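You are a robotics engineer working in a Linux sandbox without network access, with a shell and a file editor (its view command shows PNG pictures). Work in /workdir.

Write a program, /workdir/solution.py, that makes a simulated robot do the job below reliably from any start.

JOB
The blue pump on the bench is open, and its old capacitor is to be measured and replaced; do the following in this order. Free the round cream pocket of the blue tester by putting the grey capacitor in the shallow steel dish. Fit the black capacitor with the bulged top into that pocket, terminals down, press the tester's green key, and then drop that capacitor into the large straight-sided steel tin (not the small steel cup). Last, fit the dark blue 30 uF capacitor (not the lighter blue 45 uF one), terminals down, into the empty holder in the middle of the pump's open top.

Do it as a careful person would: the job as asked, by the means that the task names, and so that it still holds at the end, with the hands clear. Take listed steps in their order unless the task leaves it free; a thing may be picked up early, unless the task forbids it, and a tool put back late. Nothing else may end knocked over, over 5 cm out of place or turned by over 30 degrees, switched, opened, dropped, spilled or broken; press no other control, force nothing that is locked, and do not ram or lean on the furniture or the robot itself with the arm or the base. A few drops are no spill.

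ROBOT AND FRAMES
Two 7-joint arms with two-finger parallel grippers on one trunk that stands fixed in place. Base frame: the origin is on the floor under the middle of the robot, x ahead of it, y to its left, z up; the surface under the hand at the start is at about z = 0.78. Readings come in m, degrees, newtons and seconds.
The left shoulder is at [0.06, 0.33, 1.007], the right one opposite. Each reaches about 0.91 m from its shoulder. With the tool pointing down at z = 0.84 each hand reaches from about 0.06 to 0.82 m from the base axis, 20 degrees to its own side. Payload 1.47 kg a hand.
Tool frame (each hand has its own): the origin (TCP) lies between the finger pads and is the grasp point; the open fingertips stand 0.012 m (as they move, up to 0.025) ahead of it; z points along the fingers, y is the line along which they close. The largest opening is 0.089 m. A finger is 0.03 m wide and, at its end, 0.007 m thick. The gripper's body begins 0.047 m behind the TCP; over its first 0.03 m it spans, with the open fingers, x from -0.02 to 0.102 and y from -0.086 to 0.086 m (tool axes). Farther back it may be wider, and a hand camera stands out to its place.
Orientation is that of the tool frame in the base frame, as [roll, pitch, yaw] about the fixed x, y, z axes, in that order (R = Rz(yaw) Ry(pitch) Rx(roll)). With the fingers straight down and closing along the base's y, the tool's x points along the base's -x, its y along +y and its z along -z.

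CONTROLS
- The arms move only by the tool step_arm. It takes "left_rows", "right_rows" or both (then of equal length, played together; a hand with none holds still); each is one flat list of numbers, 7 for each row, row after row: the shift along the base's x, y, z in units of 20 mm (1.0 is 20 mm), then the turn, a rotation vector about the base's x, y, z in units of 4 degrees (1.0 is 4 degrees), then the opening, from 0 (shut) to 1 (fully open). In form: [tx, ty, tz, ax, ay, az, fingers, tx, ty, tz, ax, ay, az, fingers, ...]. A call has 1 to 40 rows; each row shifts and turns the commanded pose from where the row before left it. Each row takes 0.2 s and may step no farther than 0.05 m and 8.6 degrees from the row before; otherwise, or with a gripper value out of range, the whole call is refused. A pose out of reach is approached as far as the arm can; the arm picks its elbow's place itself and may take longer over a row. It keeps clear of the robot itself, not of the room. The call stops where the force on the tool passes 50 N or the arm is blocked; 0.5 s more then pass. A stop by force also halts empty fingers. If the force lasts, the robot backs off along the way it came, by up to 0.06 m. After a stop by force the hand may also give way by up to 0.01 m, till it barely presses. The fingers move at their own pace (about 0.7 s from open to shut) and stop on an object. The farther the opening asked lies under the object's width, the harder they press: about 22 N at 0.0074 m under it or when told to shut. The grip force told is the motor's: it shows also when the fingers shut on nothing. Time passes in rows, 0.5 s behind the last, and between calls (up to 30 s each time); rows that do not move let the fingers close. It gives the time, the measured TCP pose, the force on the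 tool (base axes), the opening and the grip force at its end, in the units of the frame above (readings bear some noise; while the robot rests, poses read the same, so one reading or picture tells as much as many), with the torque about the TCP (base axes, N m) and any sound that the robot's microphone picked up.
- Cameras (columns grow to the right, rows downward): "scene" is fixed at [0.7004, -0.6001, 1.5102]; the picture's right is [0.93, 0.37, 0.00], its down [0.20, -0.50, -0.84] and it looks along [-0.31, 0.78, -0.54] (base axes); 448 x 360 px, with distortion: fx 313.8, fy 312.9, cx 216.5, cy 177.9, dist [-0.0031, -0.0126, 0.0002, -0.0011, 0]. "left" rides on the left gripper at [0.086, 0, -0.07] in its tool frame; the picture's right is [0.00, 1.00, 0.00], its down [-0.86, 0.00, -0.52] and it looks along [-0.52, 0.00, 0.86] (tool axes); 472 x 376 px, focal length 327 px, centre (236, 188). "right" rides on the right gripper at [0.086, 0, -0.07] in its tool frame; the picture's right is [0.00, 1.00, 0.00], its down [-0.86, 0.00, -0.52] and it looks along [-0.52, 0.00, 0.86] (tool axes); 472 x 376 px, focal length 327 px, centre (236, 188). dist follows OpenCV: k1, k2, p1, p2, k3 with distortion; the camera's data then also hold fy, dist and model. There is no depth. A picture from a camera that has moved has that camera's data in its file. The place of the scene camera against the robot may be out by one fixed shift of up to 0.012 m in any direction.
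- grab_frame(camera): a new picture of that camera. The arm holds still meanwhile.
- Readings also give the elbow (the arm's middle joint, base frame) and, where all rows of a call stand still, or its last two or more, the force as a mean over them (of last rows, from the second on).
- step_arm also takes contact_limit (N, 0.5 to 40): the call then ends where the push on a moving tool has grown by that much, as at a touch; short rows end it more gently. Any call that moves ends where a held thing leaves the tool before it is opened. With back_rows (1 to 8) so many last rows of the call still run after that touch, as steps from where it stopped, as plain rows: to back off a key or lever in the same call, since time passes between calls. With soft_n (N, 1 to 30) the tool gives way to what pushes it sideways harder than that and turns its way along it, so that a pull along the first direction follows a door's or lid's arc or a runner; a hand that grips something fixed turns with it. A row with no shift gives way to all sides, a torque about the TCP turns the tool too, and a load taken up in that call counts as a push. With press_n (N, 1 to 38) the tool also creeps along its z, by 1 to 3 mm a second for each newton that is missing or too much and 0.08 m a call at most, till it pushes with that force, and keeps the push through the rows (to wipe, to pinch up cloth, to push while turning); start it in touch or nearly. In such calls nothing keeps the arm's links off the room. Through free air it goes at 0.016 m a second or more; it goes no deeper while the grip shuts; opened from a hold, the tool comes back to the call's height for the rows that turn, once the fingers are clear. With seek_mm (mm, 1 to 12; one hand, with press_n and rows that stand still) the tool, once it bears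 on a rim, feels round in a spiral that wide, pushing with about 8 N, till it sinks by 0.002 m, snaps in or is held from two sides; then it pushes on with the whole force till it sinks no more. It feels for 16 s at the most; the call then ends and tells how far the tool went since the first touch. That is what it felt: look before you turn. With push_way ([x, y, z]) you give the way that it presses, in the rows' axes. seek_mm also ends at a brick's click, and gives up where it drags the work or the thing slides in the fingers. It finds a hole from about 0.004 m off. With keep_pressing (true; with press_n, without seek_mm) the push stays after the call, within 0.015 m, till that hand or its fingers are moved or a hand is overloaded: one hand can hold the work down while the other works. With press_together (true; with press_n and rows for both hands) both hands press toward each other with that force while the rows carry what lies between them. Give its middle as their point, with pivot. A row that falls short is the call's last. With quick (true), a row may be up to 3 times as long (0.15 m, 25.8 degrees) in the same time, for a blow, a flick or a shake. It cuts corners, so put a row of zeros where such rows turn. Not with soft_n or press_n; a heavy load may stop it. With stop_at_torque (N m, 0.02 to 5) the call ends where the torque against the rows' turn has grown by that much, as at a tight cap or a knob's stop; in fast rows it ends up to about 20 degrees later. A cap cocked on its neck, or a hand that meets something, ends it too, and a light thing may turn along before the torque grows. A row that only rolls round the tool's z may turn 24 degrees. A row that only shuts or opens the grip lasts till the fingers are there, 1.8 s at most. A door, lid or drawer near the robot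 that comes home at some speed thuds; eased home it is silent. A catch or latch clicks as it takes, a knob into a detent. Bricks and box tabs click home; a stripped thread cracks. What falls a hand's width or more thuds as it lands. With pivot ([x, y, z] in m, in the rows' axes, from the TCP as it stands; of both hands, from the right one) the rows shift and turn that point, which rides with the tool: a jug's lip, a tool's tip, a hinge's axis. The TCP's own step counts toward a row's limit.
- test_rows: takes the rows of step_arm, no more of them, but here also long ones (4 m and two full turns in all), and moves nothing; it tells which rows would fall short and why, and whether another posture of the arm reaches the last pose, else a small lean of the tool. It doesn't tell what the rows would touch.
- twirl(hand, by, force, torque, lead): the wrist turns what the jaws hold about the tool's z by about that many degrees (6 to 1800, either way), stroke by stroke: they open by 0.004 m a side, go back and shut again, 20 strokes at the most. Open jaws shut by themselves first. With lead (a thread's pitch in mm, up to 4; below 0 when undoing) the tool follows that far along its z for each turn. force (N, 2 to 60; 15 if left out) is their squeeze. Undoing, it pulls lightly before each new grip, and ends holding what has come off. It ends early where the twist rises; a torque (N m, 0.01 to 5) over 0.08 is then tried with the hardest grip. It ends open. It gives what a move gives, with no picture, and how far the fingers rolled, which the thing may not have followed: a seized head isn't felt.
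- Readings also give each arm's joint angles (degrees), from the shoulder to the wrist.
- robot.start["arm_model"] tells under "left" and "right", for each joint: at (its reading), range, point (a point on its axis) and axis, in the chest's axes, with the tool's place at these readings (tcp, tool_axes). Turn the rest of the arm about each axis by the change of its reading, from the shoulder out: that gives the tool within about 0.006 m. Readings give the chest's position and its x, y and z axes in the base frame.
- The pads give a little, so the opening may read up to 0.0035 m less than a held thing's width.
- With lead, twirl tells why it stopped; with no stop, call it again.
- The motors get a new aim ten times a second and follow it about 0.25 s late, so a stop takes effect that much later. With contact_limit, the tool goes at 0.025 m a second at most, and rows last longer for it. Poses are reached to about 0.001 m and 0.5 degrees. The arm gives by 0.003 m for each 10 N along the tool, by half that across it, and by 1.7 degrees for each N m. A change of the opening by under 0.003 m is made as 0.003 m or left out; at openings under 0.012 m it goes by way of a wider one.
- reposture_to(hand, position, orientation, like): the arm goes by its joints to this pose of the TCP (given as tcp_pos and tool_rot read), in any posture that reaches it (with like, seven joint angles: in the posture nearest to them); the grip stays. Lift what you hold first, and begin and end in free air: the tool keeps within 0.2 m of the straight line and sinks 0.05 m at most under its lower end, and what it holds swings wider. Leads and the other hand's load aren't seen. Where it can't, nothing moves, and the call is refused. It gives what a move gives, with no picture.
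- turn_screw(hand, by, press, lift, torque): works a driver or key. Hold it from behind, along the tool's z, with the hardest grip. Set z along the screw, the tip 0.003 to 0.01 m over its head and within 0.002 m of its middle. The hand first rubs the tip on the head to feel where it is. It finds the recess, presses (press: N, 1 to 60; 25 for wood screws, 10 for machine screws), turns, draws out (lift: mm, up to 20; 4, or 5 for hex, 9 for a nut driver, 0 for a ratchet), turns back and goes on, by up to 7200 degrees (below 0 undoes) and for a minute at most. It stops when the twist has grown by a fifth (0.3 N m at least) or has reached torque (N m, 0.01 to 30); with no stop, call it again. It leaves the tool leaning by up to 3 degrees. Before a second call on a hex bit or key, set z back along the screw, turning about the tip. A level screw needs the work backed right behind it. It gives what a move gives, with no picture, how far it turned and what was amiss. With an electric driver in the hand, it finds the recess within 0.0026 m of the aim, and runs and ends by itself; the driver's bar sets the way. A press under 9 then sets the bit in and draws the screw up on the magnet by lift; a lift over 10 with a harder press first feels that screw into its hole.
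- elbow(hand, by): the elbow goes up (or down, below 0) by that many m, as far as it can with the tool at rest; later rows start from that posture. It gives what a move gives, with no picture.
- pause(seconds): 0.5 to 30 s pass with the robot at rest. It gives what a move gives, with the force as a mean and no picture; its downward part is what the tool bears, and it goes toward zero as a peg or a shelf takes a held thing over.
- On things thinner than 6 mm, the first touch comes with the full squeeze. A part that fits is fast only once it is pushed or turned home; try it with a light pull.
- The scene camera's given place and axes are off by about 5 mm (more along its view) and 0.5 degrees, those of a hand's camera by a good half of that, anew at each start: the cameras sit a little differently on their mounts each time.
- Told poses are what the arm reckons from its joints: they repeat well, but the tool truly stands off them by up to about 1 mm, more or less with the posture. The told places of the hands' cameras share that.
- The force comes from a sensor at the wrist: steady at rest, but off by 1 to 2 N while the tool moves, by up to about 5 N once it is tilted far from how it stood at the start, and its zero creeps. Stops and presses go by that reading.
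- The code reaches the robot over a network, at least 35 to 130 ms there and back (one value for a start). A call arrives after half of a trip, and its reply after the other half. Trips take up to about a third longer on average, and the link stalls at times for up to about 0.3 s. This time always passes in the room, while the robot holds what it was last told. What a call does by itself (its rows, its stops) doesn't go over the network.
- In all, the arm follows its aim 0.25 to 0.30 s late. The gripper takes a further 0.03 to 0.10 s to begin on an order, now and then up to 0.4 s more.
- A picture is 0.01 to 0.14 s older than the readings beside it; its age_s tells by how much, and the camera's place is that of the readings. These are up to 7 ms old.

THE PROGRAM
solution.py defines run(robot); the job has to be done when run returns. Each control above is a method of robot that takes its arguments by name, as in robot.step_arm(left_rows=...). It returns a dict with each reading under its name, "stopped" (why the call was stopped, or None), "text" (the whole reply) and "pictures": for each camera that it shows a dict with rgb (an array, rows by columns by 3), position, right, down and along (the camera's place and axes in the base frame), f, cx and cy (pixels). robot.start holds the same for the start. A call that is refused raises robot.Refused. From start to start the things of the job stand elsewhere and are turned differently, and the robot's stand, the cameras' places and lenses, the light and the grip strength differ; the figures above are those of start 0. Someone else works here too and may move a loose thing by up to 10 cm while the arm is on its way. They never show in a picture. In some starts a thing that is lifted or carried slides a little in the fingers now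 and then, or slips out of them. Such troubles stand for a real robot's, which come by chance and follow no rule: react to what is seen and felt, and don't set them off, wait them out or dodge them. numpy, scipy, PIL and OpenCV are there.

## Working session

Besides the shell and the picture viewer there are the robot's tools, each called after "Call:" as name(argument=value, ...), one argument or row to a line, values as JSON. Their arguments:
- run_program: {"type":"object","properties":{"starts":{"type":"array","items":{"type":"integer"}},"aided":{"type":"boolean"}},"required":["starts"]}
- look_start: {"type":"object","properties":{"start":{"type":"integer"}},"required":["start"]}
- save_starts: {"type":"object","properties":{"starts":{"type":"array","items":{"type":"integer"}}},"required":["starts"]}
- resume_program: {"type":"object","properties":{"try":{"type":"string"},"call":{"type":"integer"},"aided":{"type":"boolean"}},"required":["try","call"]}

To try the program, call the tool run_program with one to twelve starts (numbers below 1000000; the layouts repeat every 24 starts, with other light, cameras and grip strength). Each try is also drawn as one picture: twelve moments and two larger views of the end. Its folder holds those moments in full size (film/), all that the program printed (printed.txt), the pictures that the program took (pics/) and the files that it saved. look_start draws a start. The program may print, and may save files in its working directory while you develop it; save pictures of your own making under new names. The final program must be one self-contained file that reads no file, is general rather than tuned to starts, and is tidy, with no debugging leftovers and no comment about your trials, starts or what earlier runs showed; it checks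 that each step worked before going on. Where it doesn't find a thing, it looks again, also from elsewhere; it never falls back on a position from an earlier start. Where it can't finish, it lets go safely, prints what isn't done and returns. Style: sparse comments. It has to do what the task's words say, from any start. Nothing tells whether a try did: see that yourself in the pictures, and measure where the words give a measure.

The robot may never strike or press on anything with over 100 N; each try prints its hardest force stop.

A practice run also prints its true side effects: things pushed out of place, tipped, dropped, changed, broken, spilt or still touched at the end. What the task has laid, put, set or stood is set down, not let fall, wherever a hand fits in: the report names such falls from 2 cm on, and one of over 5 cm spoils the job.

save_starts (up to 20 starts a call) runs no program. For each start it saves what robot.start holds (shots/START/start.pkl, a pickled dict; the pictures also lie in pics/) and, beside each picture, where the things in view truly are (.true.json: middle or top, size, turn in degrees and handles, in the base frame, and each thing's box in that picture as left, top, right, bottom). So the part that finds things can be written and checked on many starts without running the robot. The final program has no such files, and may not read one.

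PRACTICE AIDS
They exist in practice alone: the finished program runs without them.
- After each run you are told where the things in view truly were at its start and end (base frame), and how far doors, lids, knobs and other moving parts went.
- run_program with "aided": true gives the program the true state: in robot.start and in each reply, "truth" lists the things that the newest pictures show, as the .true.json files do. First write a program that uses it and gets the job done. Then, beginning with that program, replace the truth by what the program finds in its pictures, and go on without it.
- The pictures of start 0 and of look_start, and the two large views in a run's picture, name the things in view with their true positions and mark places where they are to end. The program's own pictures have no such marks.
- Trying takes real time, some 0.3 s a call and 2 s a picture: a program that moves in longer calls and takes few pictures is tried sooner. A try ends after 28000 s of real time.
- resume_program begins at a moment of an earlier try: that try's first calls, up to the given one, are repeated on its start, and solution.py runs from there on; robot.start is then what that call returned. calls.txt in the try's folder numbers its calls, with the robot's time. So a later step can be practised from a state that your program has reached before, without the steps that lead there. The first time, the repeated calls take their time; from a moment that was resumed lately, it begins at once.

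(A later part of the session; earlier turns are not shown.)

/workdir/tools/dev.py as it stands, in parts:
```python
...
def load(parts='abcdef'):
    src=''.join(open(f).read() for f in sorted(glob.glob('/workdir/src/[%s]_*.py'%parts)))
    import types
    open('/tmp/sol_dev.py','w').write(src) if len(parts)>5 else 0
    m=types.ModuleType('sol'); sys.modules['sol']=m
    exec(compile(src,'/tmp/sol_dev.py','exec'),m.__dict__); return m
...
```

Call:
run_program(
  starts=[29,30,31,32,33,34,35,36,37,38,39,40],
  aided=true,
)

```text
start 29: the program ran to its end; ended at 276 s after 159 calls; force stops 0; side effects: none; picture: runs/014_start29/film.png
truly, at the start (base frame, m): grey used capacitor middle [0.65, -0.135, 0.843], turned -90.0 degrees; nut dish middle [0.416, -0.336, 0.801], turned -87.0 degrees; bulged capacitor middle [0.431, -0.185, 0.825], turned -177.0 degrees; pocket of the capacitor tester top [0.65, -0.135, 0.801], turned -90.0 degrees; green test key middle [0.65, -0.23, 0.836], slid to -0.0 (shut 0.0, open 0.004); scrap tin middle [0.346, 0.15, 0.825], turned -52.0 degrees; new dark blue thirty microfarad capacitor middle [0.397, 0.028, 0.822], turned -109.0 degrees; blue submersible pump middle [0.548, 0.151, 0.947], turned -90.0 degrees; blue pump cord middle [0.596, 0.041, 0.923]
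truly, at the end (base frame, m): grey used capacitor middle [0.416, -0.336, 0.836], turned -152.0 degrees; nut dish middle [0.416, -0.336, 0.801], turned -87.0 degrees; bulged capacitor middle [0.493, 0.019, 0.8], turned -148.0 degrees; pocket of the capacitor tester top [0.65, -0.135, 0.801], turned -90.0 degrees; green test key middle [0.65, -0.23, 0.836], slid to -0.0 (shut 0.0, open 0.004); scrap tin middle [0.346, 0.15, 0.825], turned -52.0 degrees; new dark blue thirty microfarad capacitor middle [0.39, 0.032, 0.822], turned -104.0 degrees
truly, parts that move: green test key slides from 0 (shut) to 4 (open) mm: -0 at the start, -0 to 4 on the way, -0 at the end; orange breaker lever turns from -32 (shut) to 32 (open) degrees: -32 at the start, -32 to -32 on the way, -32 at the end; blue pump impeller turns from 0 (shut) to 360 (open) degrees: 0 at the start, 0 to 0 on the way, 0 at the end
the black capacitor slipped out of the fingers
the black capacitor slipped out of the fingers
the black capacitor slipped out of the fingers
Giving up: the black capacitor cannot be grasped where it is.
Not done: drop the black capacitor into the tin; fit the dark blue capacitor into the pump.

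start 30: the program ran to its end; ended at 189 s after 117 calls; force stops 0; side effects: none; picture: runs/014_start30/film.png
truly, at the start (base frame, m): grey used capacitor middle [0.7, 0.115, 0.843], turned -90.0 degrees; nut dish middle [0.527, -0.114, 0.801], turned 121.0 degrees; bulged capacitor middle [0.487, 0.036, 0.825], turned 174.0 degrees; pocket of the capacitor tester top [0.7, 0.115, 0.801], turned -90.0 degrees; green test key middle [0.7, 0.02, 0.836], slid to -0.0 (shut 0.0, open 0.004); scrap tin middle [0.374, 0.434, 0.825], turned -127.0 degrees; new dark blue thirty microfarad capacitor middle [0.432, 0.171, 0.822], turned 71.0 degrees; blue pump capacitor holder top [0.6, 0.44, 1.049], turned -90.0 degrees
truly, at the end (base frame, m): grey used capacitor middle [0.527, -0.114, 0.836], turned -123.0 degrees; nut dish middle [0.527, -0.114, 0.801], turned 121.0 degrees; bulged capacitor middle [0.375, 0.435, 0.829], turned 158.0 degrees; pocket of the capacitor tester top [0.7, 0.115, 0.801], turned -90.0 degrees; green test key middle [0.7, 0.02, 0.836], slid to -0.0 (shut 0.0, open 0.004); scrap tin middle [0.374, 0.434, 0.825], turned -127.0 degrees; new dark blue thirty microfarad capacitor middle [0.6, 0.438, 1.091], turned 117.0 degrees
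truly, parts that move: green test key slides from 0 (shut) to 4 (open) mm: -0 at the start, -0 to 4 on the way, -0 at the end; orange breaker lever turns from -32 (shut) to 32 (open) degrees: -32 at the start, -32 to -32 on the way, -32 at the end; blue pump impeller turns from 0 (shut) to 360 (open) degrees: 0 at the start, 0 to 0 on the way, 0 at the end; right bench drawer slides from 0 (shut) to 330 (open) mm: 0 at the start, 0 to 0 on the way, 0 at the end
The job is done.

start 31: the program ran to its end; ended at 168 s after 111 calls; force stops 0; side effects: none; picture: runs/014_start31/film.png
truly, at the start (base frame, m): grey used capacitor middle [0.75, 0.165, 0.843], turned -90.0 degrees; nut dish middle [0.517, -0.028, 0.801], turned -162.0 degrees; bulged capacitor middle [0.438, 0.156, 0.825], turned 10.0 degrees; pocket of the capacitor tester top [0.75, 0.165, 0.801], turned -90.0 degrees; green test key middle [0.75, 0.07, 0.836], slid to -0.0 (shut 0.0, open 0.004); scrap tin middle [0.374, 0.528, 0.825], turned -76.0 degrees; new dark blue thirty microfarad capacitor middle [0.478, 0.312, 0.822], turned 28.0 degrees; blue pump capacitor holder top [0.65, 0.49, 1.049], turned -90.0 degrees
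truly, at the end (base frame, m): grey used capacitor middle [0.517, -0.028, 0.836], turned -113.0 degrees; nut dish middle [0.517, -0.028, 0.801], turned -162.0 degrees; bulged capacitor middle [0.391, 0.543, 0.832], turned 93.0 degrees; pocket of the capacitor tester top [0.75, 0.165, 0.801], turned -90.0 degrees; green test key middle [0.75, 0.07, 0.836], slid to -0.0 (shut 0.0, open 0.004); scrap tin middle [0.374, 0.528, 0.825], turned -76.0 degrees; new dark blue thirty microfarad capacitor middle [0.652, 0.49, 1.091], turned 28.0 degrees
truly, parts that move: green test key slides from 0 (shut) to 4 (open) mm: -0 at the start, -0 to 3.5 on the way, -0 at the end; orange breaker lever turns from -32 (shut) to 32 (open) degrees: -32 at the start, -32 to -32 on the way, -32 at the end; blue pump impeller turns from 0 (shut) to 360 (open) degrees: 0 at the start, 0 to 0 on the way, 0 at the end; right bench drawer slides from 0 (shut) to 330 (open) mm: 0 at the start, 0 to 0 on the way, 0 at the end
The job is done.

start 32: the program ran to its end; ended at 212 s after 137 calls; force stops 0; side effects: none; picture: runs/014_start32/film.png
truly, at the start (base frame, m): grey used capacitor middle [0.7, 0.215, 0.843], turned -90.0 degrees; nut dish middle [0.561, 0.084, 0.801], turned 4.0 degrees; bulged capacitor middle [0.5, 0.246, 0.825], turned 36.0 degrees; pocket of the capacitor tester top [0.7, 0.215, 0.801], turned -90.0 degrees; green test key middle [0.7, 0.12, 0.836], slid to -0.0 (shut 0.0, open 0.004); scrap tin middle [0.307, 0.562, 0.825], turned -108.0 degrees; new dark blue thirty microfarad capacitor middle [0.418, 0.359, 0.822], turned -171.0 degrees
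truly, at the end (base frame, m): grey used capacitor middle [0.563, 0.085, 0.836], turned -106.0 degrees; nut dish middle [0.561, 0.084, 0.801], turned 4.0 degrees; bulged capacitor middle [0.33, 0.555, 0.832], turned 77.0 degrees; pocket of the capacitor tester top [0.7, 0.215, 0.801], turned -90.0 degrees; green test key middle [0.7, 0.12, 0.836], slid to -0.0 (shut 0.0, open 0.004); scrap tin middle [0.308, 0.562, 0.825], turned -108.0 degrees; new dark blue thirty microfarad capacitor middle [0.599, 0.539, 1.091], turned -149.0 degrees
truly, parts that move: green test key slides from 0 (shut) to 4 (open) mm: -0 at the start, -0 to 3.6 on the way, -0 at the end; blue pump impeller turns from 0 (shut) to 360 (open) degrees: 0 at the start, 0 to 0 on the way, 0 at the end; right bench drawer slides from 0 (shut) to 330 (open) mm: 0 at the start, 0 to 0 on the way, 0 at the end
the black capacitor slipped out of the fingers
The job is done.

start 33: the program ran to its end; ended at 173 s after 116 calls; force stops 0; side effects: none; picture: runs/014_start33/film.png
truly, at the start (base frame, m): grey used capacitor middle [0.65, -0.035, 0.843], turned -90.0 degrees; nut dish middle [0.514, -0.19, 0.801], turned 89.0 degrees; bulged capacitor middle [0.514, -0.045, 0.825], turned 153.0 degrees; pocket of the capacitor tester top [0.65, -0.035, 0.801], turned -90.0 degrees; green test key middle [0.65, -0.13, 0.836], slid to -0.0 (shut 0.0, open 0.004); scrap tin middle [0.347, 0.326, 0.825], turned -168.0 degrees; new dark blue thirty microfarad capacitor middle [0.486, 0.064, 0.822], turned 35.0 degrees; blue pump cord middle [0.598, 0.139, 0.921]; blue submersible pump middle [0.548, 0.251, 0.947], turned -90.0 degrees
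truly, at the end (base frame, m): grey used capacitor middle [0.515, -0.191, 0.836], turned -139.0 degrees; nut dish middle [0.514, -0.19, 0.801], turned 89.0 degrees; bulged capacitor middle [0.348, 0.325, 0.829], turned -154.0 degrees; pocket of the capacitor tester top [0.65, -0.035, 0.801], turned -90.0 degrees; green test key middle [0.65, -0.13, 0.836], slid to -0.0 (shut 0.0, open 0.004); scrap tin middle [0.347, 0.326, 0.825], turned -168.0 degrees; new dark blue thirty microfarad capacitor middle [0.55, 0.289, 1.091], turned 42.0 degrees
truly, parts that move: green test key slides from 0 (shut) to 4 (open) mm: -0 at the start, -0 to 3.5 on the way, -0 at the end; orange breaker lever turns from -32 (shut) to 32 (open) degrees: -32 at the start, -32 to -32 on the way, -32 at the end; blue pump impeller turns from 0 (shut) to 360 (open) degrees: 0 at the start, 0 to 0 on the way, 0 at the end
The job is done.

start 34: the program ran to its end; ended at 241 s after 161 calls; force stops 0; side effects: none; picture: runs/014_start34/film.png
truly, at the start (base frame, m): grey used capacitor middle [0.65, -0.035, 0.843], turned -90.0 degrees; nut dish middle [0.414, -0.185, 0.801], turned 101.0 degrees; bulged capacitor middle [0.431, 0.006, 0.825], turned -63.0 degrees; pocket of the capacitor tester top [0.65, -0.035, 0.801], turned -90.0 degrees; green test key middle [0.65, -0.13, 0.836], slid to -0.0 (shut 0.0, open 0.004); scrap tin middle [0.316, 0.2, 0.825], turned 19.0 degrees; new dark blue thirty microfarad capacitor middle [0.334, 0.041, 0.822], turned 2.0 degrees; blue submersible pump middle [0.548, 0.251, 0.947], turned -90.0 degrees; blue pump cord middle [0.598, 0.139, 0.921]
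truly, at the end (base frame, m): grey used capacitor middle [0.414, -0.186, 0.836], turned -146.0 degrees; nut dish middle [0.414, -0.185, 0.801], turned 101.0 degrees; bulged capacitor middle [0.316, 0.2, 0.829], turned 38.0 degrees; pocket of the capacitor tester top [0.65, -0.035, 0.801], turned -90.0 degrees; green test key middle [0.65, -0.13, 0.836], slid to -0.0 (shut 0.0, open 0.004); scrap tin middle [0.316, 0.2, 0.825], turned 19.0 degrees; new dark blue thirty microfarad capacitor middle [0.551, 0.29, 1.091], turned 41.0 degrees
truly, parts that move: green test key slides from 0 (shut) to 4 (open) mm: -0 at the start, -0 to 3.8 on the way, -0 at the end; orange breaker lever turns from -32 (shut) to 32 (open) degrees: -32 at the start, -32 to -32 on the way, -32 at the end; blue pump impeller turns from 0 (shut) to 360 (open) degrees: -0 at the start, -0 to -0 on the way, -0 at the end
the black capacitor has slid too far in the fingers
the black capacitor slipped out of the fingers
The job is done.

start 35: the program ran to its end; ended at 159 s after 110 calls; force stops 0; side effects: none; picture: runs/014_start35/film.png
truly, at the start (base frame, m): grey used capacitor middle [0.7, -0.285, 0.843], turned -90.0 degrees; nut dish middle [0.513, -0.43, 0.801], turned 0.0 degrees; bulged capacitor middle [0.454, -0.294, 0.825], turned 5.0 degrees; pocket of the capacitor tester top [0.7, -0.285, 0.801], turned -90.0 degrees; green test key middle [0.7, -0.38, 0.836], slid to -0.0 (shut 0.0, open 0.004); scrap tin middle [0.401, 0.099, 0.825], turned 40.0 degrees; new dark blue thirty microfarad capacitor middle [0.449, -0.122, 0.822], turned 75.0 degrees; blue pump capacitor holder top [0.6, 0.04, 1.049], turned -90.0 degrees; blue submersible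 pump middle [0.598, 0.001, 0.947], turned -90.0 degrees; blue pump cord middle [0.646, -0.109, 0.923]
truly, at the end (base frame, m): grey used capacitor middle [0.513, -0.43, 0.836], turned -102.0 degrees; nut dish middle [0.513, -0.43, 0.801], turned 0.0 degrees; bulged capacitor middle [0.403, 0.099, 0.829], turned 31.0 degrees; pocket of the capacitor tester top [0.7, -0.285, 0.801], turned -90.0 degrees; green test key middle [0.7, -0.38, 0.836], slid to -0.0 (shut 0.0, open 0.004); scrap tin middle [0.401, 0.099, 0.825], turned 40.0 degrees; new dark blue thirty microfarad capacitor middle [0.6, 0.04, 1.091], turned 80.0 degrees; blue pump capacitor holder top [0.6, 0.04, 1.049], turned -90.0 degrees
truly, parts that move: green test key slides from 0 (shut) to 4 (open) mm: -0 at the start, -0 to 4 on the way, -0 at the end
The job is done.

start 36: the program ran to its end; ended at 197 s after 125 calls; force stops 0; side effects: none; picture: runs/014_start36/film.png
truly, at the start (base frame, m): grey used capacitor middle [0.7, -0.085, 0.843], turned -90.0 degrees; nut dish middle [0.564, -0.266, 0.801], turned 76.0 degrees; bulged capacitor middle [0.495, -0.017, 0.825], turned -126.0 degrees; pocket of the capacitor tester top [0.7, -0.085, 0.801], turned -90.0 degrees; green test key middle [0.7, -0.18, 0.836], slid to -0.0 (shut 0.0, open 0.004); scrap tin middle [0.356, 0.154, 0.825], turned 144.0 degrees; new dark blue thirty microfarad capacitor middle [0.395, 0.004, 0.822], turned 1.0 degrees; blue pump capacitor holder top [0.6, 0.24, 1.049], turned -90.0 degrees; blue submersible pump middle [0.598, 0.201, 0.947], turned -90.0 degrees; blue pump cord middle [0.646, 0.091, 0.923]
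truly, at the end (base frame, m): grey used capacitor middle [0.564, -0.267, 0.836], turned -140.0 degrees; nut dish middle [0.564, -0.266, 0.801], turned 76.0 degrees; bulged capacitor middle [0.357, 0.152, 0.829], turned -77.0 degrees; pocket of the capacitor tester top [0.7, -0.085, 0.801], turned -90.0 degrees; green test key middle [0.7, -0.18, 0.836], slid to -0.0 (shut 0.0, open 0.004); scrap tin middle [0.356, 0.154, 0.825], turned 144.0 degrees; new dark blue thirty microfarad capacitor middle [0.6, 0.24, 1.091], turned 36.0 degrees
truly, parts that move: green test key slides from 0 (shut) to 4 (open) mm: -0 at the start, -0 to 3.6 on the way, -0 at the end; blue pump impeller turns from 0 (shut) to 360 (open) degrees: 0 at the start, 0 to 0 on the way, 0 at the end
the grey capacitor is not where it was
The job is done.

start 37: the program ran to its end; ended at 159 s after 109 calls; force stops 0; side effects: none; picture: runs/014_start37/film.png
truly, at the start (base frame, m): grey used capacitor middle [0.75, -0.435, 0.843], turned -90.0 degrees; nut dish middle [0.539, -0.625, 0.801], turned -83.0 degrees; bulged capacitor middle [0.448, -0.504, 0.825], turned 11.0 degrees; pocket of the capacitor tester top [0.75, -0.435, 0.801], turned -90.0 degrees; green test key middle [0.75, -0.53, 0.836], slid to -0.0 (shut 0.0, open 0.004); scrap tin middle [0.369, -0.214, 0.825], turned 64.0 degrees; new dark blue thirty microfarad capacitor middle [0.555, -0.333, 0.822], turned -96.0 degrees
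truly, at the end (base frame, m): grey used capacitor middle [0.539, -0.625, 0.836], turned -107.0 degrees; nut dish middle [0.539, -0.625, 0.801], turned -83.0 degrees; bulged capacitor middle [0.39, -0.224, 0.832], turned 41.0 degrees; pocket of the capacitor tester top [0.75, -0.435, 0.801], turned -90.0 degrees; green test key middle [0.75, -0.53, 0.836], slid to -0.0 (shut 0.0, open 0.004); scrap tin middle [0.369, -0.214, 0.825], turned 64.0 degrees; new dark blue thirty microfarad capacitor middle [0.65, -0.11, 1.091], turned -90.0 degrees
truly, parts that move: green test key slides from 0 (shut) to 4 (open) mm: -0 at the start, -0 to 4 on the way, -0 at the end; blue pump impeller turns from 0 (shut) to 360 (open) degrees: 0 at the start, 0 to 0 on the way, 0 at the end; right bench drawer slides from 0 (shut) to 330 (open) mm: 0 at the start, 0 to 0 on the way, 0 at the end
The job is done.

start 38: the program ran to its end; ended at 180 s after 113 calls; force stops 0; side effects: none; picture: runs/014_start38/film.png
truly, at the start (base frame, m): grey used capacitor middle [0.65, -0.035, 0.843], turned -90.0 degrees; nut dish middle [0.51, -0.229, 0.801], turned 176.0 degrees; bulged capacitor middle [0.516, -0.106, 0.825], turned 83.0 degrees; pocket of the capacitor tester top [0.65, -0.035, 0.801], turned -90.0 degrees; green test key middle [0.65, -0.13, 0.836], slid to -0.0 (shut 0.0, open 0.004); scrap tin middle [0.295, 0.17, 0.825], turned -9.0 degrees; new dark blue thirty microfarad capacitor middle [0.368, 0.03, 0.822], turned -116.0 degrees; blue pump capacitor holder top [0.55, 0.29, 1.049], turned -90.0 degrees
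truly, at the end (base frame, m): grey used capacitor middle [0.51, -0.229, 0.836], turned -141.0 degrees; nut dish middle [0.51, -0.229, 0.801], turned 176.0 degrees; bulged capacitor middle [0.296, 0.17, 0.829], turned 164.0 degrees; pocket of the capacitor tester top [0.65, -0.035, 0.801], turned -90.0 degrees; green test key middle [0.65, -0.13, 0.836], slid to -0.0 (shut 0.0, open 0.004); scrap tin middle [0.295, 0.17, 0.825], turned -9.0 degrees; new dark blue thirty microfarad capacitor middle [0.551, 0.29, 1.091], turned -75.0 degrees; blue pump capacitor holder top [0.55, 0.29, 1.049], turned -90.0 degrees
truly, parts that move: green test key slides from 0 (shut) to 4 (open) mm: -0 at the start, -0 to 4 on the way, -0 at the end; orange breaker lever turns from -32 (shut) to 32 (open) degrees: -32 at the start, -32 to -32 on the way, -32 at the end; blue pump impeller turns from 0 (shut) to 360 (open) degrees: 0 at the start, 0 to 0 on the way, 0 at the end
The job is done.

start 39: the program ran to its end; ended at 233 s after 157 calls; force stops 0; side effects: none; picture: runs/014_start39/film.png
truly, at the start (base frame, m): grey used capacitor middle [0.7, -0.235, 0.843], turned -90.0 degrees; nut dish middle [0.454, -0.471, 0.801], turned 150.0 degrees; bulged capacitor middle [0.579, -0.306, 0.825], turned -77.0 degrees; pocket of the capacitor tester top [0.7, -0.235, 0.801], turned -90.0 degrees; green test key middle [0.7, -0.33, 0.836], slid to -0.0 (shut 0.0, open 0.004); scrap tin middle [0.379, 0.026, 0.825], turned -144.0 degrees; new dark blue thirty microfarad capacitor middle [0.478, -0.22, 0.822], turned 62.0 degrees; blue pump capacitor holder top [0.6, 0.09, 1.049], turned -90.0 degrees
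truly, at the end (base frame, m): grey used capacitor middle [0.454, -0.472, 0.836], turned -120.0 degrees; nut dish middle [0.454, -0.471, 0.801], turned 150.0 degrees; bulged capacitor middle [0.379, 0.025, 0.829], turned -24.0 degrees; pocket of the capacitor tester top [0.7, -0.235, 0.801], turned -90.0 degrees; green test key middle [0.7, -0.33, 0.836], slid to -0.0 (shut 0.0, open 0.004); scrap tin middle [0.379, 0.026, 0.825], turned -144.0 degrees; new dark blue thirty microfarad capacitor middle [0.6, 0.09, 1.091], turned 83.0 degrees; blue pump capacitor holder top [0.6, 0.09, 1.049], turned -90.0 degrees
truly, parts that move: green test key slides from 0 (shut) to 4 (open) mm: -0 at the start, -0 to 4 on the way, -0 at the end; orange breaker lever turns from -32 (shut) to 32 (open) degrees: -32 at the start, -32 to -32 on the way, -32 at the end; right bench drawer slides from 0 (shut) to 330 (open) mm: 0 at the start, 0 to 0 on the way, 0 at the end; blue pump impeller turns from 0 (shut) to 360 (open) degrees: 0 at the start, 0 to 0 on the way, 0 at the end
the black capacitor has slid too far in the fingers
the blue capacitor slipped out of the fingers
The job is done.

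start 40: the program ran to its end; ended at 171 s after 124 calls; force stops 0; side effects: none; picture: runs/014_start40/film.png
truly, at the start (base frame, m): grey used capacitor middle [0.515, -0.7, 0.843], turned 180.0 degrees; nut dish middle [0.344, -0.483, 0.801], turned 59.0 degrees; bulged capacitor middle [0.489, -0.619, 0.825], turned 133.0 degrees; pocket of the capacitor tester top [0.515, -0.7, 0.801], turned 180.0 degrees; green test key middle [0.42, -0.7, 0.836], slid to -0.0 (shut 0.0, open 0.004); scrap tin middle [0.743, -0.326, 0.825], turned 87.0 degrees; new dark blue thirty microfarad capacitor middle [0.543, -0.382, 0.822], turned -110.0 degrees; blue pump capacitor holder top [0.84, -0.6, 1.049], turned 180.0 degrees
truly, at the end (base frame, m): grey used capacitor middle [0.344, -0.483, 0.836], turned -164.0 degrees; nut dish middle [0.344, -0.483, 0.801], turned 59.0 degrees; bulged capacitor middle [0.754, -0.332, 0.829], turned -111.0 degrees; pocket of the capacitor tester top [0.515, -0.7, 0.801], turned 180.0 degrees; green test key middle [0.42, -0.7, 0.836], slid to -0.0 (shut 0.0, open 0.004); scrap tin middle [0.743, -0.326, 0.825], turned 87.0 degrees; new dark blue thirty microfarad capacitor middle [0.537, -0.387, 0.822], turned -119.0 degrees; blue pump capacitor holder top [0.84, -0.6, 1.049], turned 180.0 degrees
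truly, parts that move: green test key slides from 0 (shut) to 4 (open) mm: -0 at the start, -0 to 3.8 on the way, -0 at the end; orange breaker lever turns from -32 (shut) to 32 (open) degrees: -32 at the start, -32 to -32 on the way, -32 at the end; blue pump impeller turns from 0 (shut) to 360 (open) degrees: 0 at the start, 0 to 0 on the way, 0 at the end; right bench drawer slides from 0 (shut) to 330 (open) mm: 0 at the start, 0 to 0 on the way, 0 at the end
103 reposture_to REFUSED it found no way there; nothing moved
a move was refused: it found no way there; nothing moved
104 reposture_to REFUSED it found no way there; nothing moved
a move was refused: it found no way there; nothing moved
105 reposture_to REFUSED it found no way there; nothing moved
a move was refused: it found no way there; nothing moved
106 reposture_to REFUSED it found no way there; nothing moved
a move was refused: it found no way there; nothing moved
107 reposture_to REFUSED it found no way there; nothing moved
a move was refused: it found no way there; nothing moved
108 reposture_to REFUSED it found no way there; nothing moved
a move was refused: it found no way there; nothing moved
109 reposture_to REFUSED it found no way there; nothing moved
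a move was refused: it found no way there; nothing moved
110 reposture_to REFUSED it found no way there; nothing moved
a move was refused: it found no way there; nothing moved
111 reposture_to REFUSED it found no way there; nothing moved
a move was refused: it found no way there; nothing moved
112 reposture_to REFUSED it found no way there; nothing moved
a move was refused: it found no way there; nothing moved
113 reposture_to REFUSED it found no way there; nothing moved
a move was refused: it found no way there; nothing moved
114 reposture_to REFUSED it found no way there; nothing moved
a move was refused: it found no way there; nothing moved
115 reposture_to REFUSED it found no way there; nothing moved
a move was refused: it found no way there; nothing moved
116 reposture_to REFUSED it found no way there; nothing moved
a move was refused: it found no way there; nothing moved
Giving up: the blue capacitor does not get into the holder.
the blue capacitor slipped out of the fingers
Not done: fit the dark blue capacitor into the pump.
```

```bash
cd /workdir; cat > tools/tr.py <<'E'
import sys,re
d=sys.argv[1]; a,b=int(sys.argv[2]),int(sys.argv[3])
for l in open(d+'/trace.txt'):
    n=int(l.split()[0])
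    if a<=n<=b:
        l=l.replace('/move/order','').replace('/swing/order','').replace('grab_frame ','PIC ').replace(', ',',').replace('/look_at/look','')
        l=re.sub(r"\{'stops so far': \d+\}",'',l)
        print(l.rstrip()[:170])
E
python tools/tr.py runs/014_start29 30 160 | grep -v press_key
```

```text
30 53.0 travel l [0.4322,-0.1864,0.945] [179.9,-31.0,-59.9] F [-0.1,0.1,-0.3] o 0.0887 0.1
31 PIC transfer/pick/look left #31
32 54.1 pick l [0.4308,-0.1854,0.9087] [179.9,-31.1,-59.8] F [0.0,0.1,-0.5] o 0.0656 0.1
33 57.1 pick l [0.431,-0.1854,0.8484] [179.9,-31.0,-59.8] F [0.2,0.0,-0.1] o 0.0656 0.0
34 PIC transfer/pick/look left #34
35 58.5 grip l [0.431,-0.1853,0.8484] [179.9,-31.0,-59.8] F [0.2,-0.1,-0.1] o 0.0399 27.6
36 PIC transfer/pick/look left #36
37 60.3 pick l [0.431,-0.1852,0.8892] [179.9,-31.0,-59.8] F [-0.1,0.0,-1.3] o 0.0399 27.1
38 62.2 lift_clear l [0.4314,-0.1855,0.9783] [179.9,-31.0,-59.8] F [-0.1,0.2,-1.8] o 0.0399 28.1
39 63.8 travel l [0.5124,-0.1813,0.9699] [177.9,-24.6,-28.5] F [-0.2,-0.2,-1.4] o 0.0399 27.7
40 65.3 travel l [0.6024,-0.1429,0.972] [-180.0,-30.6,6.7] F [-0.3,0.3,-0.9] o 0.0399 27.9
41 PIC transfer/put/look left #41
42 66.7 lower l [0.6505,-0.1356,0.9726] [-180.0,-30.6,6.6] F [0.0,-0.1,-1.2] o 0.0399 28.3
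43 69.7 lower l [0.6514,-0.1343,0.9145] [-180.0,-30.6,6.6] F [0.0,0.0,-1.6] o 0.0399 27.8
44 PIC transfer/put/look left #44
45 70.9 lower l [0.6513,-0.1344,0.9073] [-179.9,-30.6,6.6] F [-0.1,0.1,-1.6] o 0.0399 27.5
46 73.5 put l [0.6514,-0.1348,0.8692] [-180.0,-30.6,6.6] F [-0.2,-0.3,-0.3] o 0.0399 28.6 CONTACT
47 74.9 grip l [0.6505,-0.1347,0.8691] [-180.0,-30.6,6.6] F [-0.1,0.1,-0.5] o 0.0665 0.0
48 76.8 put l [0.6508,-0.1345,0.9829] [-180.0,-30.6,6.6] F [-0.4,-0.4,-0.1] o 0.0665 0.1
49 PIC <lambda>/transfer/look left #49
50 80.4 travel l [0.5984,0.4129,1.2229] [-179.5,-22.2,33.4] F [0.2,-0.1,-0.2] o 0.0665 0.0
51 82.2 travel l [0.2274,0.5286,1.3003] [179.9,-20.1,50.1] F [0.1,-0.1,-0.4] o 0.0665 0.1
52 85.1 travel r [0.6374,-0.236,0.9623] [179.9,-19.9,9.3] F [0.1,0.3,0.3] o 0.0887 0.1
54 88.6 grip r [0.6378,-0.2347,0.9625] [179.9,-19.9,9.3] F [0.2,0.2,0.5] o 0.0 22.9
55 89.6 travel r [0.6551,-0.2287,0.9298] [179.9,-20.0,9.8] F [0.1,0.3,0.3] o 0.0 22.6
65 104.1 travel r [0.59,-0.1512,1.0282] [-179.9,-40.1,15.1] F [0.2,0.1,0.4] o 0.0 22.9
66 106.5 grip r [0.5901,-0.1512,1.0281] [-179.9,-40.1,15.1] F [0.1,-0.1,0.4] o 0.0887 0.1
67 PIC pick right #67
68 108.5 travel r [0.6501,-0.1344,0.9481] [-179.9,-40.0,15.1] F [0.1,0.2,-0.1] o 0.0887 0.0
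69 PIC transfer/pick/look right #69
70 110.2 pick r [0.6503,-0.1352,0.9289] [-179.9,-40.1,15.1] F [-0.1,0.3,0.5] o 0.066 0.0
71 113.1 pick r [0.6508,-0.1352,0.8693] [-179.9,-40.1,15.1] F [0.1,0.2,0.4] o 0.066 0.1
72 PIC transfer/pick/look right #72
73 114.6 grip r [0.6508,-0.1352,0.8693] [-179.9,-40.1,15.1] F [-0.1,0.2,0.6] o 0.0405 28.0
74 PIC transfer/pick/look right #74
75 116.4 pick r [0.6505,-0.1348,0.9093] [-179.9,-40.1,15.1] F [0.2,0.2,-0.4] o 0.0405 28.1
76 118.0 lift_clear r [0.6508,-0.1359,0.9696] [-179.9,-40.1,15.1] F [0.1,0.0,0.3] o 0.0 22.8 stopped in row 5 (right hand): the held thing left the tool; the commanded po
77 120.6 lift_clear r [0.6508,-0.1358,0.9696] [-179.9,-40.1,15.1] F [0.1,0.2,0.4] o 0.0 23.2
78 122.5 travel r [0.6154,-0.1472,1.116] [179.9,-31.0,18.4] F [0.3,0.5,0.5] o 0.0 22.4
79 124.1 grip r [0.6156,-0.1471,1.1159] [179.9,-31.0,18.4] F [0.1,0.2,0.6] o 0.0887 0.0
80 PIC tour right #80
81 133.2 travel r [0.6134,-0.1471,1.0185] [179.9,-31.0,18.4] F [0.2,0.2,0.3] o 0.0887 0.0
82 PIC find_capacitor right #82
83 136.2 travel r [0.6721,-0.1288,0.9852] [179.9,-5.7,18.4] F [0.3,0.4,0.4] o 0.0887 0.0
84 PIC find_capacitor right #84
85 140.5 travel r [0.5863,-0.1531,1.0295] [179.9,-40.0,15.1] F [0.2,0.3,0.6] o 0.0887 0.1
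86 PIC pick right #86
87 142.1 travel r [0.648,-0.1365,0.9497] [179.9,-39.9,15.1] F [0.0,0.0,0.6] o 0.0887 0.1
88 PIC transfer/pick/look right #88
89 143.2 pick r [0.649,-0.1368,0.9292] [-180.0,-39.9,15.1] F [0.0,0.2,0.6] o 0.066 0.0
90 146.2 pick r [0.6482,-0.1375,0.8695] [179.9,-39.9,15.1] F [0.2,0.0,0.6] o 0.066 0.2
91 PIC transfer/pick/look right #91
92 148.2 grip r [0.6483,-0.1369,0.8696] [-180.0,-39.9,15.0] F [0.2,-0.1,0.5] o 0.0399 28.3
93 PIC transfer/pick/look right #93
94 149.9 pick r [0.6477,-0.137,0.9098] [-180.0,-39.9,15.1] F [0.2,0.2,-0.6] o 0.0399 28.1
95 151.6 lift_clear r [0.6484,-0.1373,0.9804] [180.0,-40.0,15.0] F [0.2,0.1,0.5] o 0.0109 2.7 stopped in row 5 (right hand): the held thing left the tool; the commanded p
96 154.2 lift_clear r [0.6485,-0.1373,0.9805] [-180.0,-39.9,15.0] F [0.0,0.1,0.4] o 0.0 21.4
97 156.1 travel r [0.6132,-0.148,1.1159] [180.0,-31.0,18.2] F [0.4,0.0,0.5] o 0.0 21.3
98 157.7 grip r [0.6142,-0.1484,1.1161] [180.0,-30.9,18.2] F [0.3,0.2,0.5] o 0.0887 0.1
99 PIC tour right #99
100 168.9 travel r [0.4806,-0.0699,0.9442] [180.0,-31.3,31.5] F [-0.1,0.3,0.4] o 0.0887 0.0
101 PIC find_capacitor right #101
102 172.2 travel r [0.5049,-0.0576,0.9353] [-180.0,-20.2,31.5] F [0.2,0.1,0.4] o 0.0887 0.0
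103 PIC find_capacitor right #103
104 177.9 travel r [0.5047,-0.4037,1.1446] [-179.9,-20.0,-9.5] F [0.0,0.5,0.5] o 0.0884 0.0
105 179.5 travel r [0.2267,-0.529,1.2997] [180.0,-20.3,-50.1] F [0.1,0.3,1.0] o 0.0887 0.0
106 182.5 travel l [0.4695,0.3593,1.2561] [-179.8,-15.3,4.1] F [0.2,-0.1,-0.2] o 0.0665 0.0
107 184.3 travel l [0.4688,-0.0324,1.1498] [180.0,-10.0,-41.8] F [0.1,-0.2,0.0] o 0.0665 0.0
108 186.3 travel l [0.5288,-0.0855,0.9777] [-180.0,-10.1,-41.6] F [0.5,-0.1,0.0] o 0.0665 0.0
109 187.5 grip l [0.5297,-0.0859,0.9778] [-180.0,-10.1,-41.6] F [0.2,0.0,-0.1] o 0.0884 0.0
110 PIC pick left #110
111 189.9 travel l [0.5065,-0.0683,0.9456] [-179.9,23.8,-112.9] F [0.2,0.1,-0.1] o 0.0884 0.0
112 PIC transfer/pick/look left #112
113 191.4 pick l [0.5082,-0.0687,0.8716] [179.9,24.0,-111.9] F [0.1,-0.3,0.1] o 0.0665 0.1
114 194.3 pick l [0.5076,-0.0687,0.8111] [179.8,24.0,-111.9] F [0.1,0.0,0.0] o 0.0665 0.0
115 PIC transfer/pick/look left #115
116 195.9 grip l [0.5075,-0.0686,0.8114] [179.8,24.0,-111.9] F [-0.2,0.0,0.1] o 0.0405 27.9
117 PIC transfer/pick/look left #117
118 197.8 pick l [0.5076,-0.0685,0.8522] [179.8,23.9,-111.9] F [0.4,-0.1,-1.1] o 0.0405 27.4
119 199.8 lift_clear l [0.5077,-0.0686,0.9416] [179.7,23.9,-112.0] F [0.2,-0.1,-1.3] o 0.0405 27.8
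120 202.0 travel l [0.5006,-0.0596,0.9548] [-146.9,19.4,-50.2] F [0.1,-0.1,-1.3] o 0.0405 27.3
121 204.0 travel l [0.4918,-0.0565,0.9814] [-131.5,-21.5,-7.7] F [0.3,-0.6,-1.2] o 0.0405 27.7
122 206.0 travel l [0.4738,-0.0621,1.0178] [-179.9,-65.7,62.3] F [0.4,-0.4,-1.4] o 0.0405 27.6
123 207.0 travel l [0.4745,-0.0619,0.9675] [-179.7,-65.6,62.1] F [0.2,-0.4,-1.1] o 0.0405 26.9
124 PIC transfer/put/look left #124
125 208.2 lower l [0.4745,-0.0618,0.968] [180.0,-65.1,62.3] F [0.1,-0.3,-0.8] o 0.0405 27.4
126 213.3 lower l [0.4741,-0.0616,0.8553] [-179.9,-65.1,62.3] F [0.3,-0.4,-0.7] o 0.0405 27.5
127 PIC transfer/put/look left #127
128 214.4 lower l [0.4739,-0.0615,0.8489] [180.0,-65.1,62.4] F [0.3,-0.3,-1.0] o 0.0405 27.6
129 215.6 put l [0.4743,-0.0618,0.8442] [179.9,-65.4,62.6] F [-0.1,-0.2,0.5] o 0.0405 27.1 CONTACT
130 216.8 grip l [0.4743,-0.0618,0.8442] [179.9,-65.4,62.6] F [-0.1,-0.2,0.0] o 0.0665 0.1
131 218.8 put l [0.4739,-0.0614,0.9781] [179.9,-65.3,62.5] F [0.2,-0.7,0.1] o 0.0665 0.1
132 PIC <lambda>/transfer/look left #132
133 224.6 travel l [0.4985,-0.1101,1.0729] [-178.2,-26.7,1.5] F [0.1,-0.1,0.0] o 0.0665 0.1
134 226.6 travel l [0.4726,-0.0615,1.3209] [-179.3,-65.3,-44.2] F [0.1,0.4,-0.4] o 0.0665 0.0
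135 229.0 travel l [0.5042,0.3529,1.3138] [-180.0,-42.7,3.2] F [-0.2,0.2,0.1] o 0.0665 0.1
136 231.4 travel l [0.2279,0.5293,1.2992] [180.0,-19.9,49.8] F [-0.3,-0.2,0.1] o 0.0665 0.2
137 233.5 travel r [0.462,-0.3901,1.1729] [-172.1,-15.8,39.6] F [0.1,0.2,0.3] o 0.0887 0.0
138 236.2 travel r [0.5115,-0.1084,1.0075] [179.9,-39.9,119.9] F [0.2,0.1,-0.1] o 0.0887 0.1
139 PIC pick right #139
140 237.7 travel r [0.4791,-0.0536,0.9449] [-180.0,-40.0,119.8] F [0.1,0.0,0.0] o 0.0884 0.0
141 PIC transfer/pick/look right #141
142 238.8 pick r [0.4799,-0.054,0.9084] [179.9,-40.0,119.9] F [0.0,0.1,0.3] o 0.0668 0.0
143 242.6 pick r [0.4792,-0.0532,0.8478] [179.9,-39.9,119.9] F [-0.2,0.0,0.1] o 0.0668 0.1
144 PIC transfer/pick/look right #144
145 244.1 grip r [0.4793,-0.0533,0.8478] [-180.0,-40.0,119.8] F [0.1,0.0,0.0] o 0.0405 27.4
146 PIC transfer/pick/look right #146
147 245.7 pick r [0.4794,-0.0534,0.8875] [-180.0,-39.9,119.8] F [-0.2,0.2,-1.2] o 0.0405 28.0
148 247.1 lift_clear r [0.4793,-0.0534,0.9488] [179.9,-39.8,120.3] F [0.1,0.0,-0.2] o 0.0 19.7 stopped in row 5 (right hand): the held thing left the tool; the commanded 
149 249.7 lift_clear r [0.4794,-0.0534,0.9488] [179.9,-39.9,120.3] F [0.0,0.1,0.0] o 0.0 20.5
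150 252.1 travel r [0.4675,-0.0706,1.0166] [-176.5,-19.0,75.8] F [-0.1,0.4,0.5] o 0.0 21.1
151 254.1 travel r [0.4493,-0.0737,1.116] [179.9,-30.9,33.3] F [0.1,0.3,0.3] o 0.0 20.9
152 255.7 grip r [0.4494,-0.0737,1.1161] [179.9,-30.9,33.3] F [0.1,0.2,0.2] o 0.0887 0.1
153 PIC tour right #153
154 265.8 travel r [0.4464,-0.0166,0.9329] [179.8,-40.2,39.3] F [-0.4,0.6,0.5] o 0.0887 0.1
155 PIC find_capacitor right #155
156 268.5 travel r [0.4483,-0.0162,0.9248] [179.8,-40.1,39.3] F [0.0,0.6,0.5] o 0.0887 0.0
157 PIC find_capacitor right #157
158 273.6 travel r [0.5339,-0.3664,1.1229] [-179.4,-29.9,-4.3] F [0.0,0.6,0.5] o 0.0887 0.0
159 275.6 travel r [0.2275,-0.5282,1.3005] [-180.0,-20.3,-50.0] F [0.1,0.8,0.5] o 0.0887 0.0
```

```bash
cd /workdir && python tools/tr.py runs/014_start40 92 125 | grep -v REFUSED; python - <<'E'
import pickle,numpy as np
L=pickle.load(open('/workdir/runs/014_start40/log.pkl','rb'))
for n,k,r,st in L[99:104]: print(n,{a:np.round(b,3) if not isinstance(b,str) else b for a,b in k.items() if 'rows' not in a},r.get('right_joint angles'),r.get('left_joint angles'))
E
```

```text
92 136.9 grip r [0.4778,-0.3772,1.0124] [179.9,-40.1,-6.5] F [-0.2,-0.6,0.4] o 0.0887 0.0
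93 PIC pick right #93
94 139.5 travel r [0.5438,-0.3824,0.9457] [180.0,-62.1,-15.1] F [-0.2,-1.1,0.1] o 0.0887 0.0
95 PIC transfer/pick/look right #95
96 140.6 pick r [0.5435,-0.3822,0.92] [180.0,-62.1,-15.1] F [-0.3,-1.3,0.1] o 0.0655 0.0
97 143.6 pick r [0.5431,-0.3819,0.8602] [-179.9,-62.1,-15.2] F [-0.1,-1.1,0.2] o 0.0655 0.0
98 PIC transfer/pick/look right #98
99 145.1 grip r [0.5432,-0.3818,0.8601] [180.0,-62.1,-15.1] F [-0.2,-1.0,0.2] o 0.0397 22.2
100 PIC transfer/pick/look right #100
101 146.9 pick r [0.5429,-0.3825,0.9008] [-179.9,-62.1,-15.1] F [-0.3,-1.2,-1.1] o 0.0397 21.3
102 148.8 lift_clear r [0.543,-0.3818,0.9902] [179.9,-62.1,-15.0] F [-0.6,-1.4,-0.9] o 0.0397 22.2
117 156.5 travel r [0.5383,-0.3857,0.984] [-179.6,-61.6,-22.2] F [-0.4,-1.1,-0.9] o 0.0397 21.6
118 PIC let_go/put/look right #104
119 157.8 lower r [0.5382,-0.3864,0.9846] [-179.7,-61.1,-22.1] F [-0.3,-0.9,-0.8] o 0.0397 21.7
120 161.9 lower r [0.5386,-0.3869,0.8929] [-179.6,-61.1,-22.2] F [-0.4,-1.4,0.1] o 0.0 17.6 stopped in row 5 (right hand): the held thing left the tool; the commanded pos
121 164.5 lower r [0.5386,-0.3869,0.8929] [-179.6,-61.1,-22.1] F [-0.2,-1.2,0.0] o 0.0 17.6
122 165.7 lift_clear r [0.5385,-0.3863,0.9328] [-179.6,-61.1,-22.2] F [-0.1,-1.0,-0.1] o 0.0 18.3
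123 168.1 travel r [0.569,-0.4914,1.1218] [-160.4,-40.7,-35.1] F [-0.7,-0.9,0.1] o 0.0 18.6
124 171.1 travel r [0.2274,-0.5289,1.3002] [179.9,-20.3,-50.0] F [0.6,-0.1,0.2] o 0.0 17.5
step_arm {} [3.7, 24.3, -0.5, 157.0, 18.0, -63.2, 0.7] [-47.9, -40.5, -0.7, 99.7, -1.0, 100.8, 1.0]
grab_frame {'camera': 'right'} None None
step_arm {} [4.6, 13.6, -0.6, 159.2, 20.5, -55.3, -2.7] [-47.9, -40.5, -0.7, 99.7, -1.0, 100.8, 1.0]
step_arm {} [6.9, -7.2, 1.7, 158.2, 36.3, -36.6, -18.8] [-47.9, -40.5, -0.7, 99.7, -1.0, 100.8, 1.0]
reposture_to {'hand': 'right', 'position': array([ 0.539, -0.387,  0.984]), 'orientation': array([-180.   ,  -61.588,  -21.73 ]), 'like': array([ 12.573,  -3.593,   1.923, 154.562,  53.115, -40.411, -26.101])} [8.0, -3.8, 6.5, 154.7, 53.2, -40.2, -25.7] [-47.9, -40.5, -0.7, 99.7, -1.0, 100.8, 1.0]
```

```bash
cd /workdir && for d in runs/00[467]_* runs/014_*; do grep -B4 "left the tool" $d/trace.txt | grep -v grab | sed "s#^#${d:5} #; s#/move/order##; s#/swing/order##; s/, /,/g" | cut -c1-165; done
```

```text
006_start16 109 132.3 transfer/pick/grip r [0.5424,-0.3821,0.8547] [179.9,-55.2,-5.9] F [-0.6,-0.5,-0.9] o 0.0396 27.7  
006_start16    in hand [ 0.0005 -0.0009 -0.0002] 0
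006_start16 111 133.8 transfer/pick/move r [0.5419,-0.3818,0.8904] [179.9,-55.2,-5.9] F [-0.5,-0.8,0.6] o 0.0345 2.6  
006_start16 112 134.3 transfer/pick/move r [0.5412,-0.3825,0.8917] [179.9,-55.2,-5.9] F [-0.6,-0.4,-1.0] o 0.0 21.2 stopped in row 1 (right hand): the held thing lef
007_start8 23 33.6 transfer/pick/move l [0.7001,0.2149,0.9737] [-180.0,-30.8,-10.2] F [0.3,0.1,-1.4] o 0.0397 27.5  
007_start8 24 35.1 travel_to/travel/swing l [0.5162,0.1053,0.9741] [-179.9,-31.2,-26.1] F [-0.1,-0.3,-1.3] o 0.0397 28.1  
007_start8    in hand [-0.0003 -0.0003 -0.0056] 0
007_start8 26 36.6 transfer/put/move l [0.5614,0.0835,0.9744] [-179.9,-30.9,-26.0] F [-0.2,-0.1,-0.2] o 0.0182 2.4 stopped in row 3 (left hand): the held thing left 
007_start8 --
007_start8 39 48.8 transfer/pick/grip l [0.5537,0.0869,0.8681] [-179.9,-30.8,-26.0] F [0.4,-0.1,-0.1] o 0.0397 27.5  
007_start8    in hand [0.0004 0.     0.0004] 0
007_start8 41 50.4 transfer/pick/move l [0.5536,0.0872,0.9031] [-179.9,-30.8,-26.0] F [0.0,-0.1,-1.4] o 0.0397 27.9  
007_start8 42 51.7 transfer/pick/move l [0.5535,0.0873,0.9731] [180.0,-30.9,-26.0] F [-0.1,-0.3,-0.6] o 0.0122 3.1 stopped in row 4 (left hand): the held thing left 
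007_start9    in hand [ 0.0003  0.0006 -0.0004] 0
007_start9 23 33.4 transfer/put/move r [0.5141,-0.1897,0.9737] [179.8,-31.3,17.4] F [0.6,0.5,-1.0] o 0.0396 27.0  
007_start9    in hand [ 0.0007  0.0007 -0.0012] 0
007_start9 25 35.4 transfer/put/move r [0.5148,-0.1889,0.9114] [179.9,-31.6,17.5] F [0.3,1.1,0.5] o 0.0 21.8 stopped in row 4 (right hand): the held thing left the t
014_start29 73 114.6 grip r [0.6508,-0.1352,0.8693] [-179.9,-40.1,15.1] F [-0.1,0.2,0.6] o 0.0405 28.0  
014_start29 75 116.4 pick r [0.6505,-0.1348,0.9093] [-179.9,-40.1,15.1] F [0.2,0.2,-0.4] o 0.0405 28.1  
014_start29 76 118.0 lift_clear r [0.6508,-0.1359,0.9696] [-179.9,-40.1,15.1] F [0.1,0.0,0.3] o 0.0 22.8 stopped in row 5 (right hand): the held thing left the tool;
014_start29 --
014_start29 92 148.2 grip r [0.6483,-0.1369,0.8696] [-180.0,-39.9,15.0] F [0.2,-0.1,0.5] o 0.0399 28.3  
014_start29 94 149.9 pick r [0.6477,-0.137,0.9098] [-180.0,-39.9,15.1] F [0.2,0.2,-0.6] o 0.0399 28.1  
014_start29 95 151.6 lift_clear r [0.6484,-0.1373,0.9804] [180.0,-40.0,15.0] F [0.2,0.1,0.5] o 0.0109 2.7 stopped in row 5 (right hand): the held thing left the tool
014_start29 --
014_start29 145 244.1 grip r [0.4793,-0.0533,0.8478] [-180.0,-40.0,119.8] F [0.1,0.0,0.0] o 0.0405 27.4  
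014_start29 147 245.7 pick r [0.4794,-0.0534,0.8875] [-180.0,-39.9,119.8] F [-0.2,0.2,-1.2] o 0.0405 28.0  
014_start29 148 247.1 lift_clear r [0.4793,-0.0534,0.9488] [179.9,-39.8,120.3] F [0.1,0.0,-0.2] o 0.0 19.7 stopped in row 5 (right hand): the held thing left the too
014_start32 35 59.4 grip l [0.5006,0.2475,0.8475] [-180.0,-20.0,-14.8] F [0.4,0.6,0.1] o 0.0404 27.6  
014_start32 37 61.6 pick l [0.5004,0.2474,0.8877] [-180.0,-20.2,-14.9] F [0.3,0.9,0.5] o 0.0392 28.1  
014_start32 38 62.8 lift_clear l [0.5009,0.248,0.9289] [-180.0,-20.1,-14.9] F [0.3,0.4,-0.3] o 0.0 22.7 stopped in row 3 (left hand): the held thing left the tool; t
014_start34 62 95.7 grip l [0.4801,-0.0231,0.8468] [-180.0,-19.8,-45.2] F [-0.1,-0.1,0.6] o 0.0403 27.7  
014_start34 64 97.4 pick l [0.4803,-0.0231,0.8868] [-180.0,-19.8,-45.2] F [-0.1,-0.1,-0.8] o 0.0403 27.9  
014_start34 65 99.0 lift_clear l [0.4807,-0.023,0.951] [-180.0,-20.0,-45.2] F [-0.3,-0.1,0.1] o 0.0 20.4 stopped in row 5 (left hand): the held thing left the tool; 
014_start39 120 172.6 pick r [0.4769,-0.2209,0.857] [-179.9,-31.0,14.8] F [-0.1,-0.3,0.2] o 0.0655 0.0  
014_start39 122 174.1 grip r [0.4768,-0.2209,0.8569] [-179.9,-31.0,14.8] F [0.1,-0.4,0.4] o 0.0397 27.4  
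014_start39 124 175.8 pick r [0.4761,-0.2212,0.8966] [-179.9,-31.0,14.8] F [-0.2,-0.4,0.2] o 0.0172 2.5 stopped in row 4 (right hand): the held thing left the tool; 
014_start40 116 reposture_to REFUSED it found no way there; nothing moved
014_start40 117 156.5 travel r [0.5383,-0.3857,0.984] [-179.6,-61.6,-22.2] F [-0.4,-1.1,-0.9] o 0.0397 21.6  
014_start40 119 157.8 lower r [0.5382,-0.3864,0.9846] [-179.7,-61.1,-22.1] F [-0.3,-0.9,-0.8] o 0.0397 21.7  
014_start40 120 161.9 lower r [0.5386,-0.3869,0.8929] [-179.6,-61.1,-22.2] F [-0.4,-1.4,0.1] o 0.0 17.6 stopped in row 5 (right hand): the held thing left the tool; grep: runs/004_start0/trace.txt: No such file or directory
grep: runs/004_start4/trace.txt: No such file or directory
```

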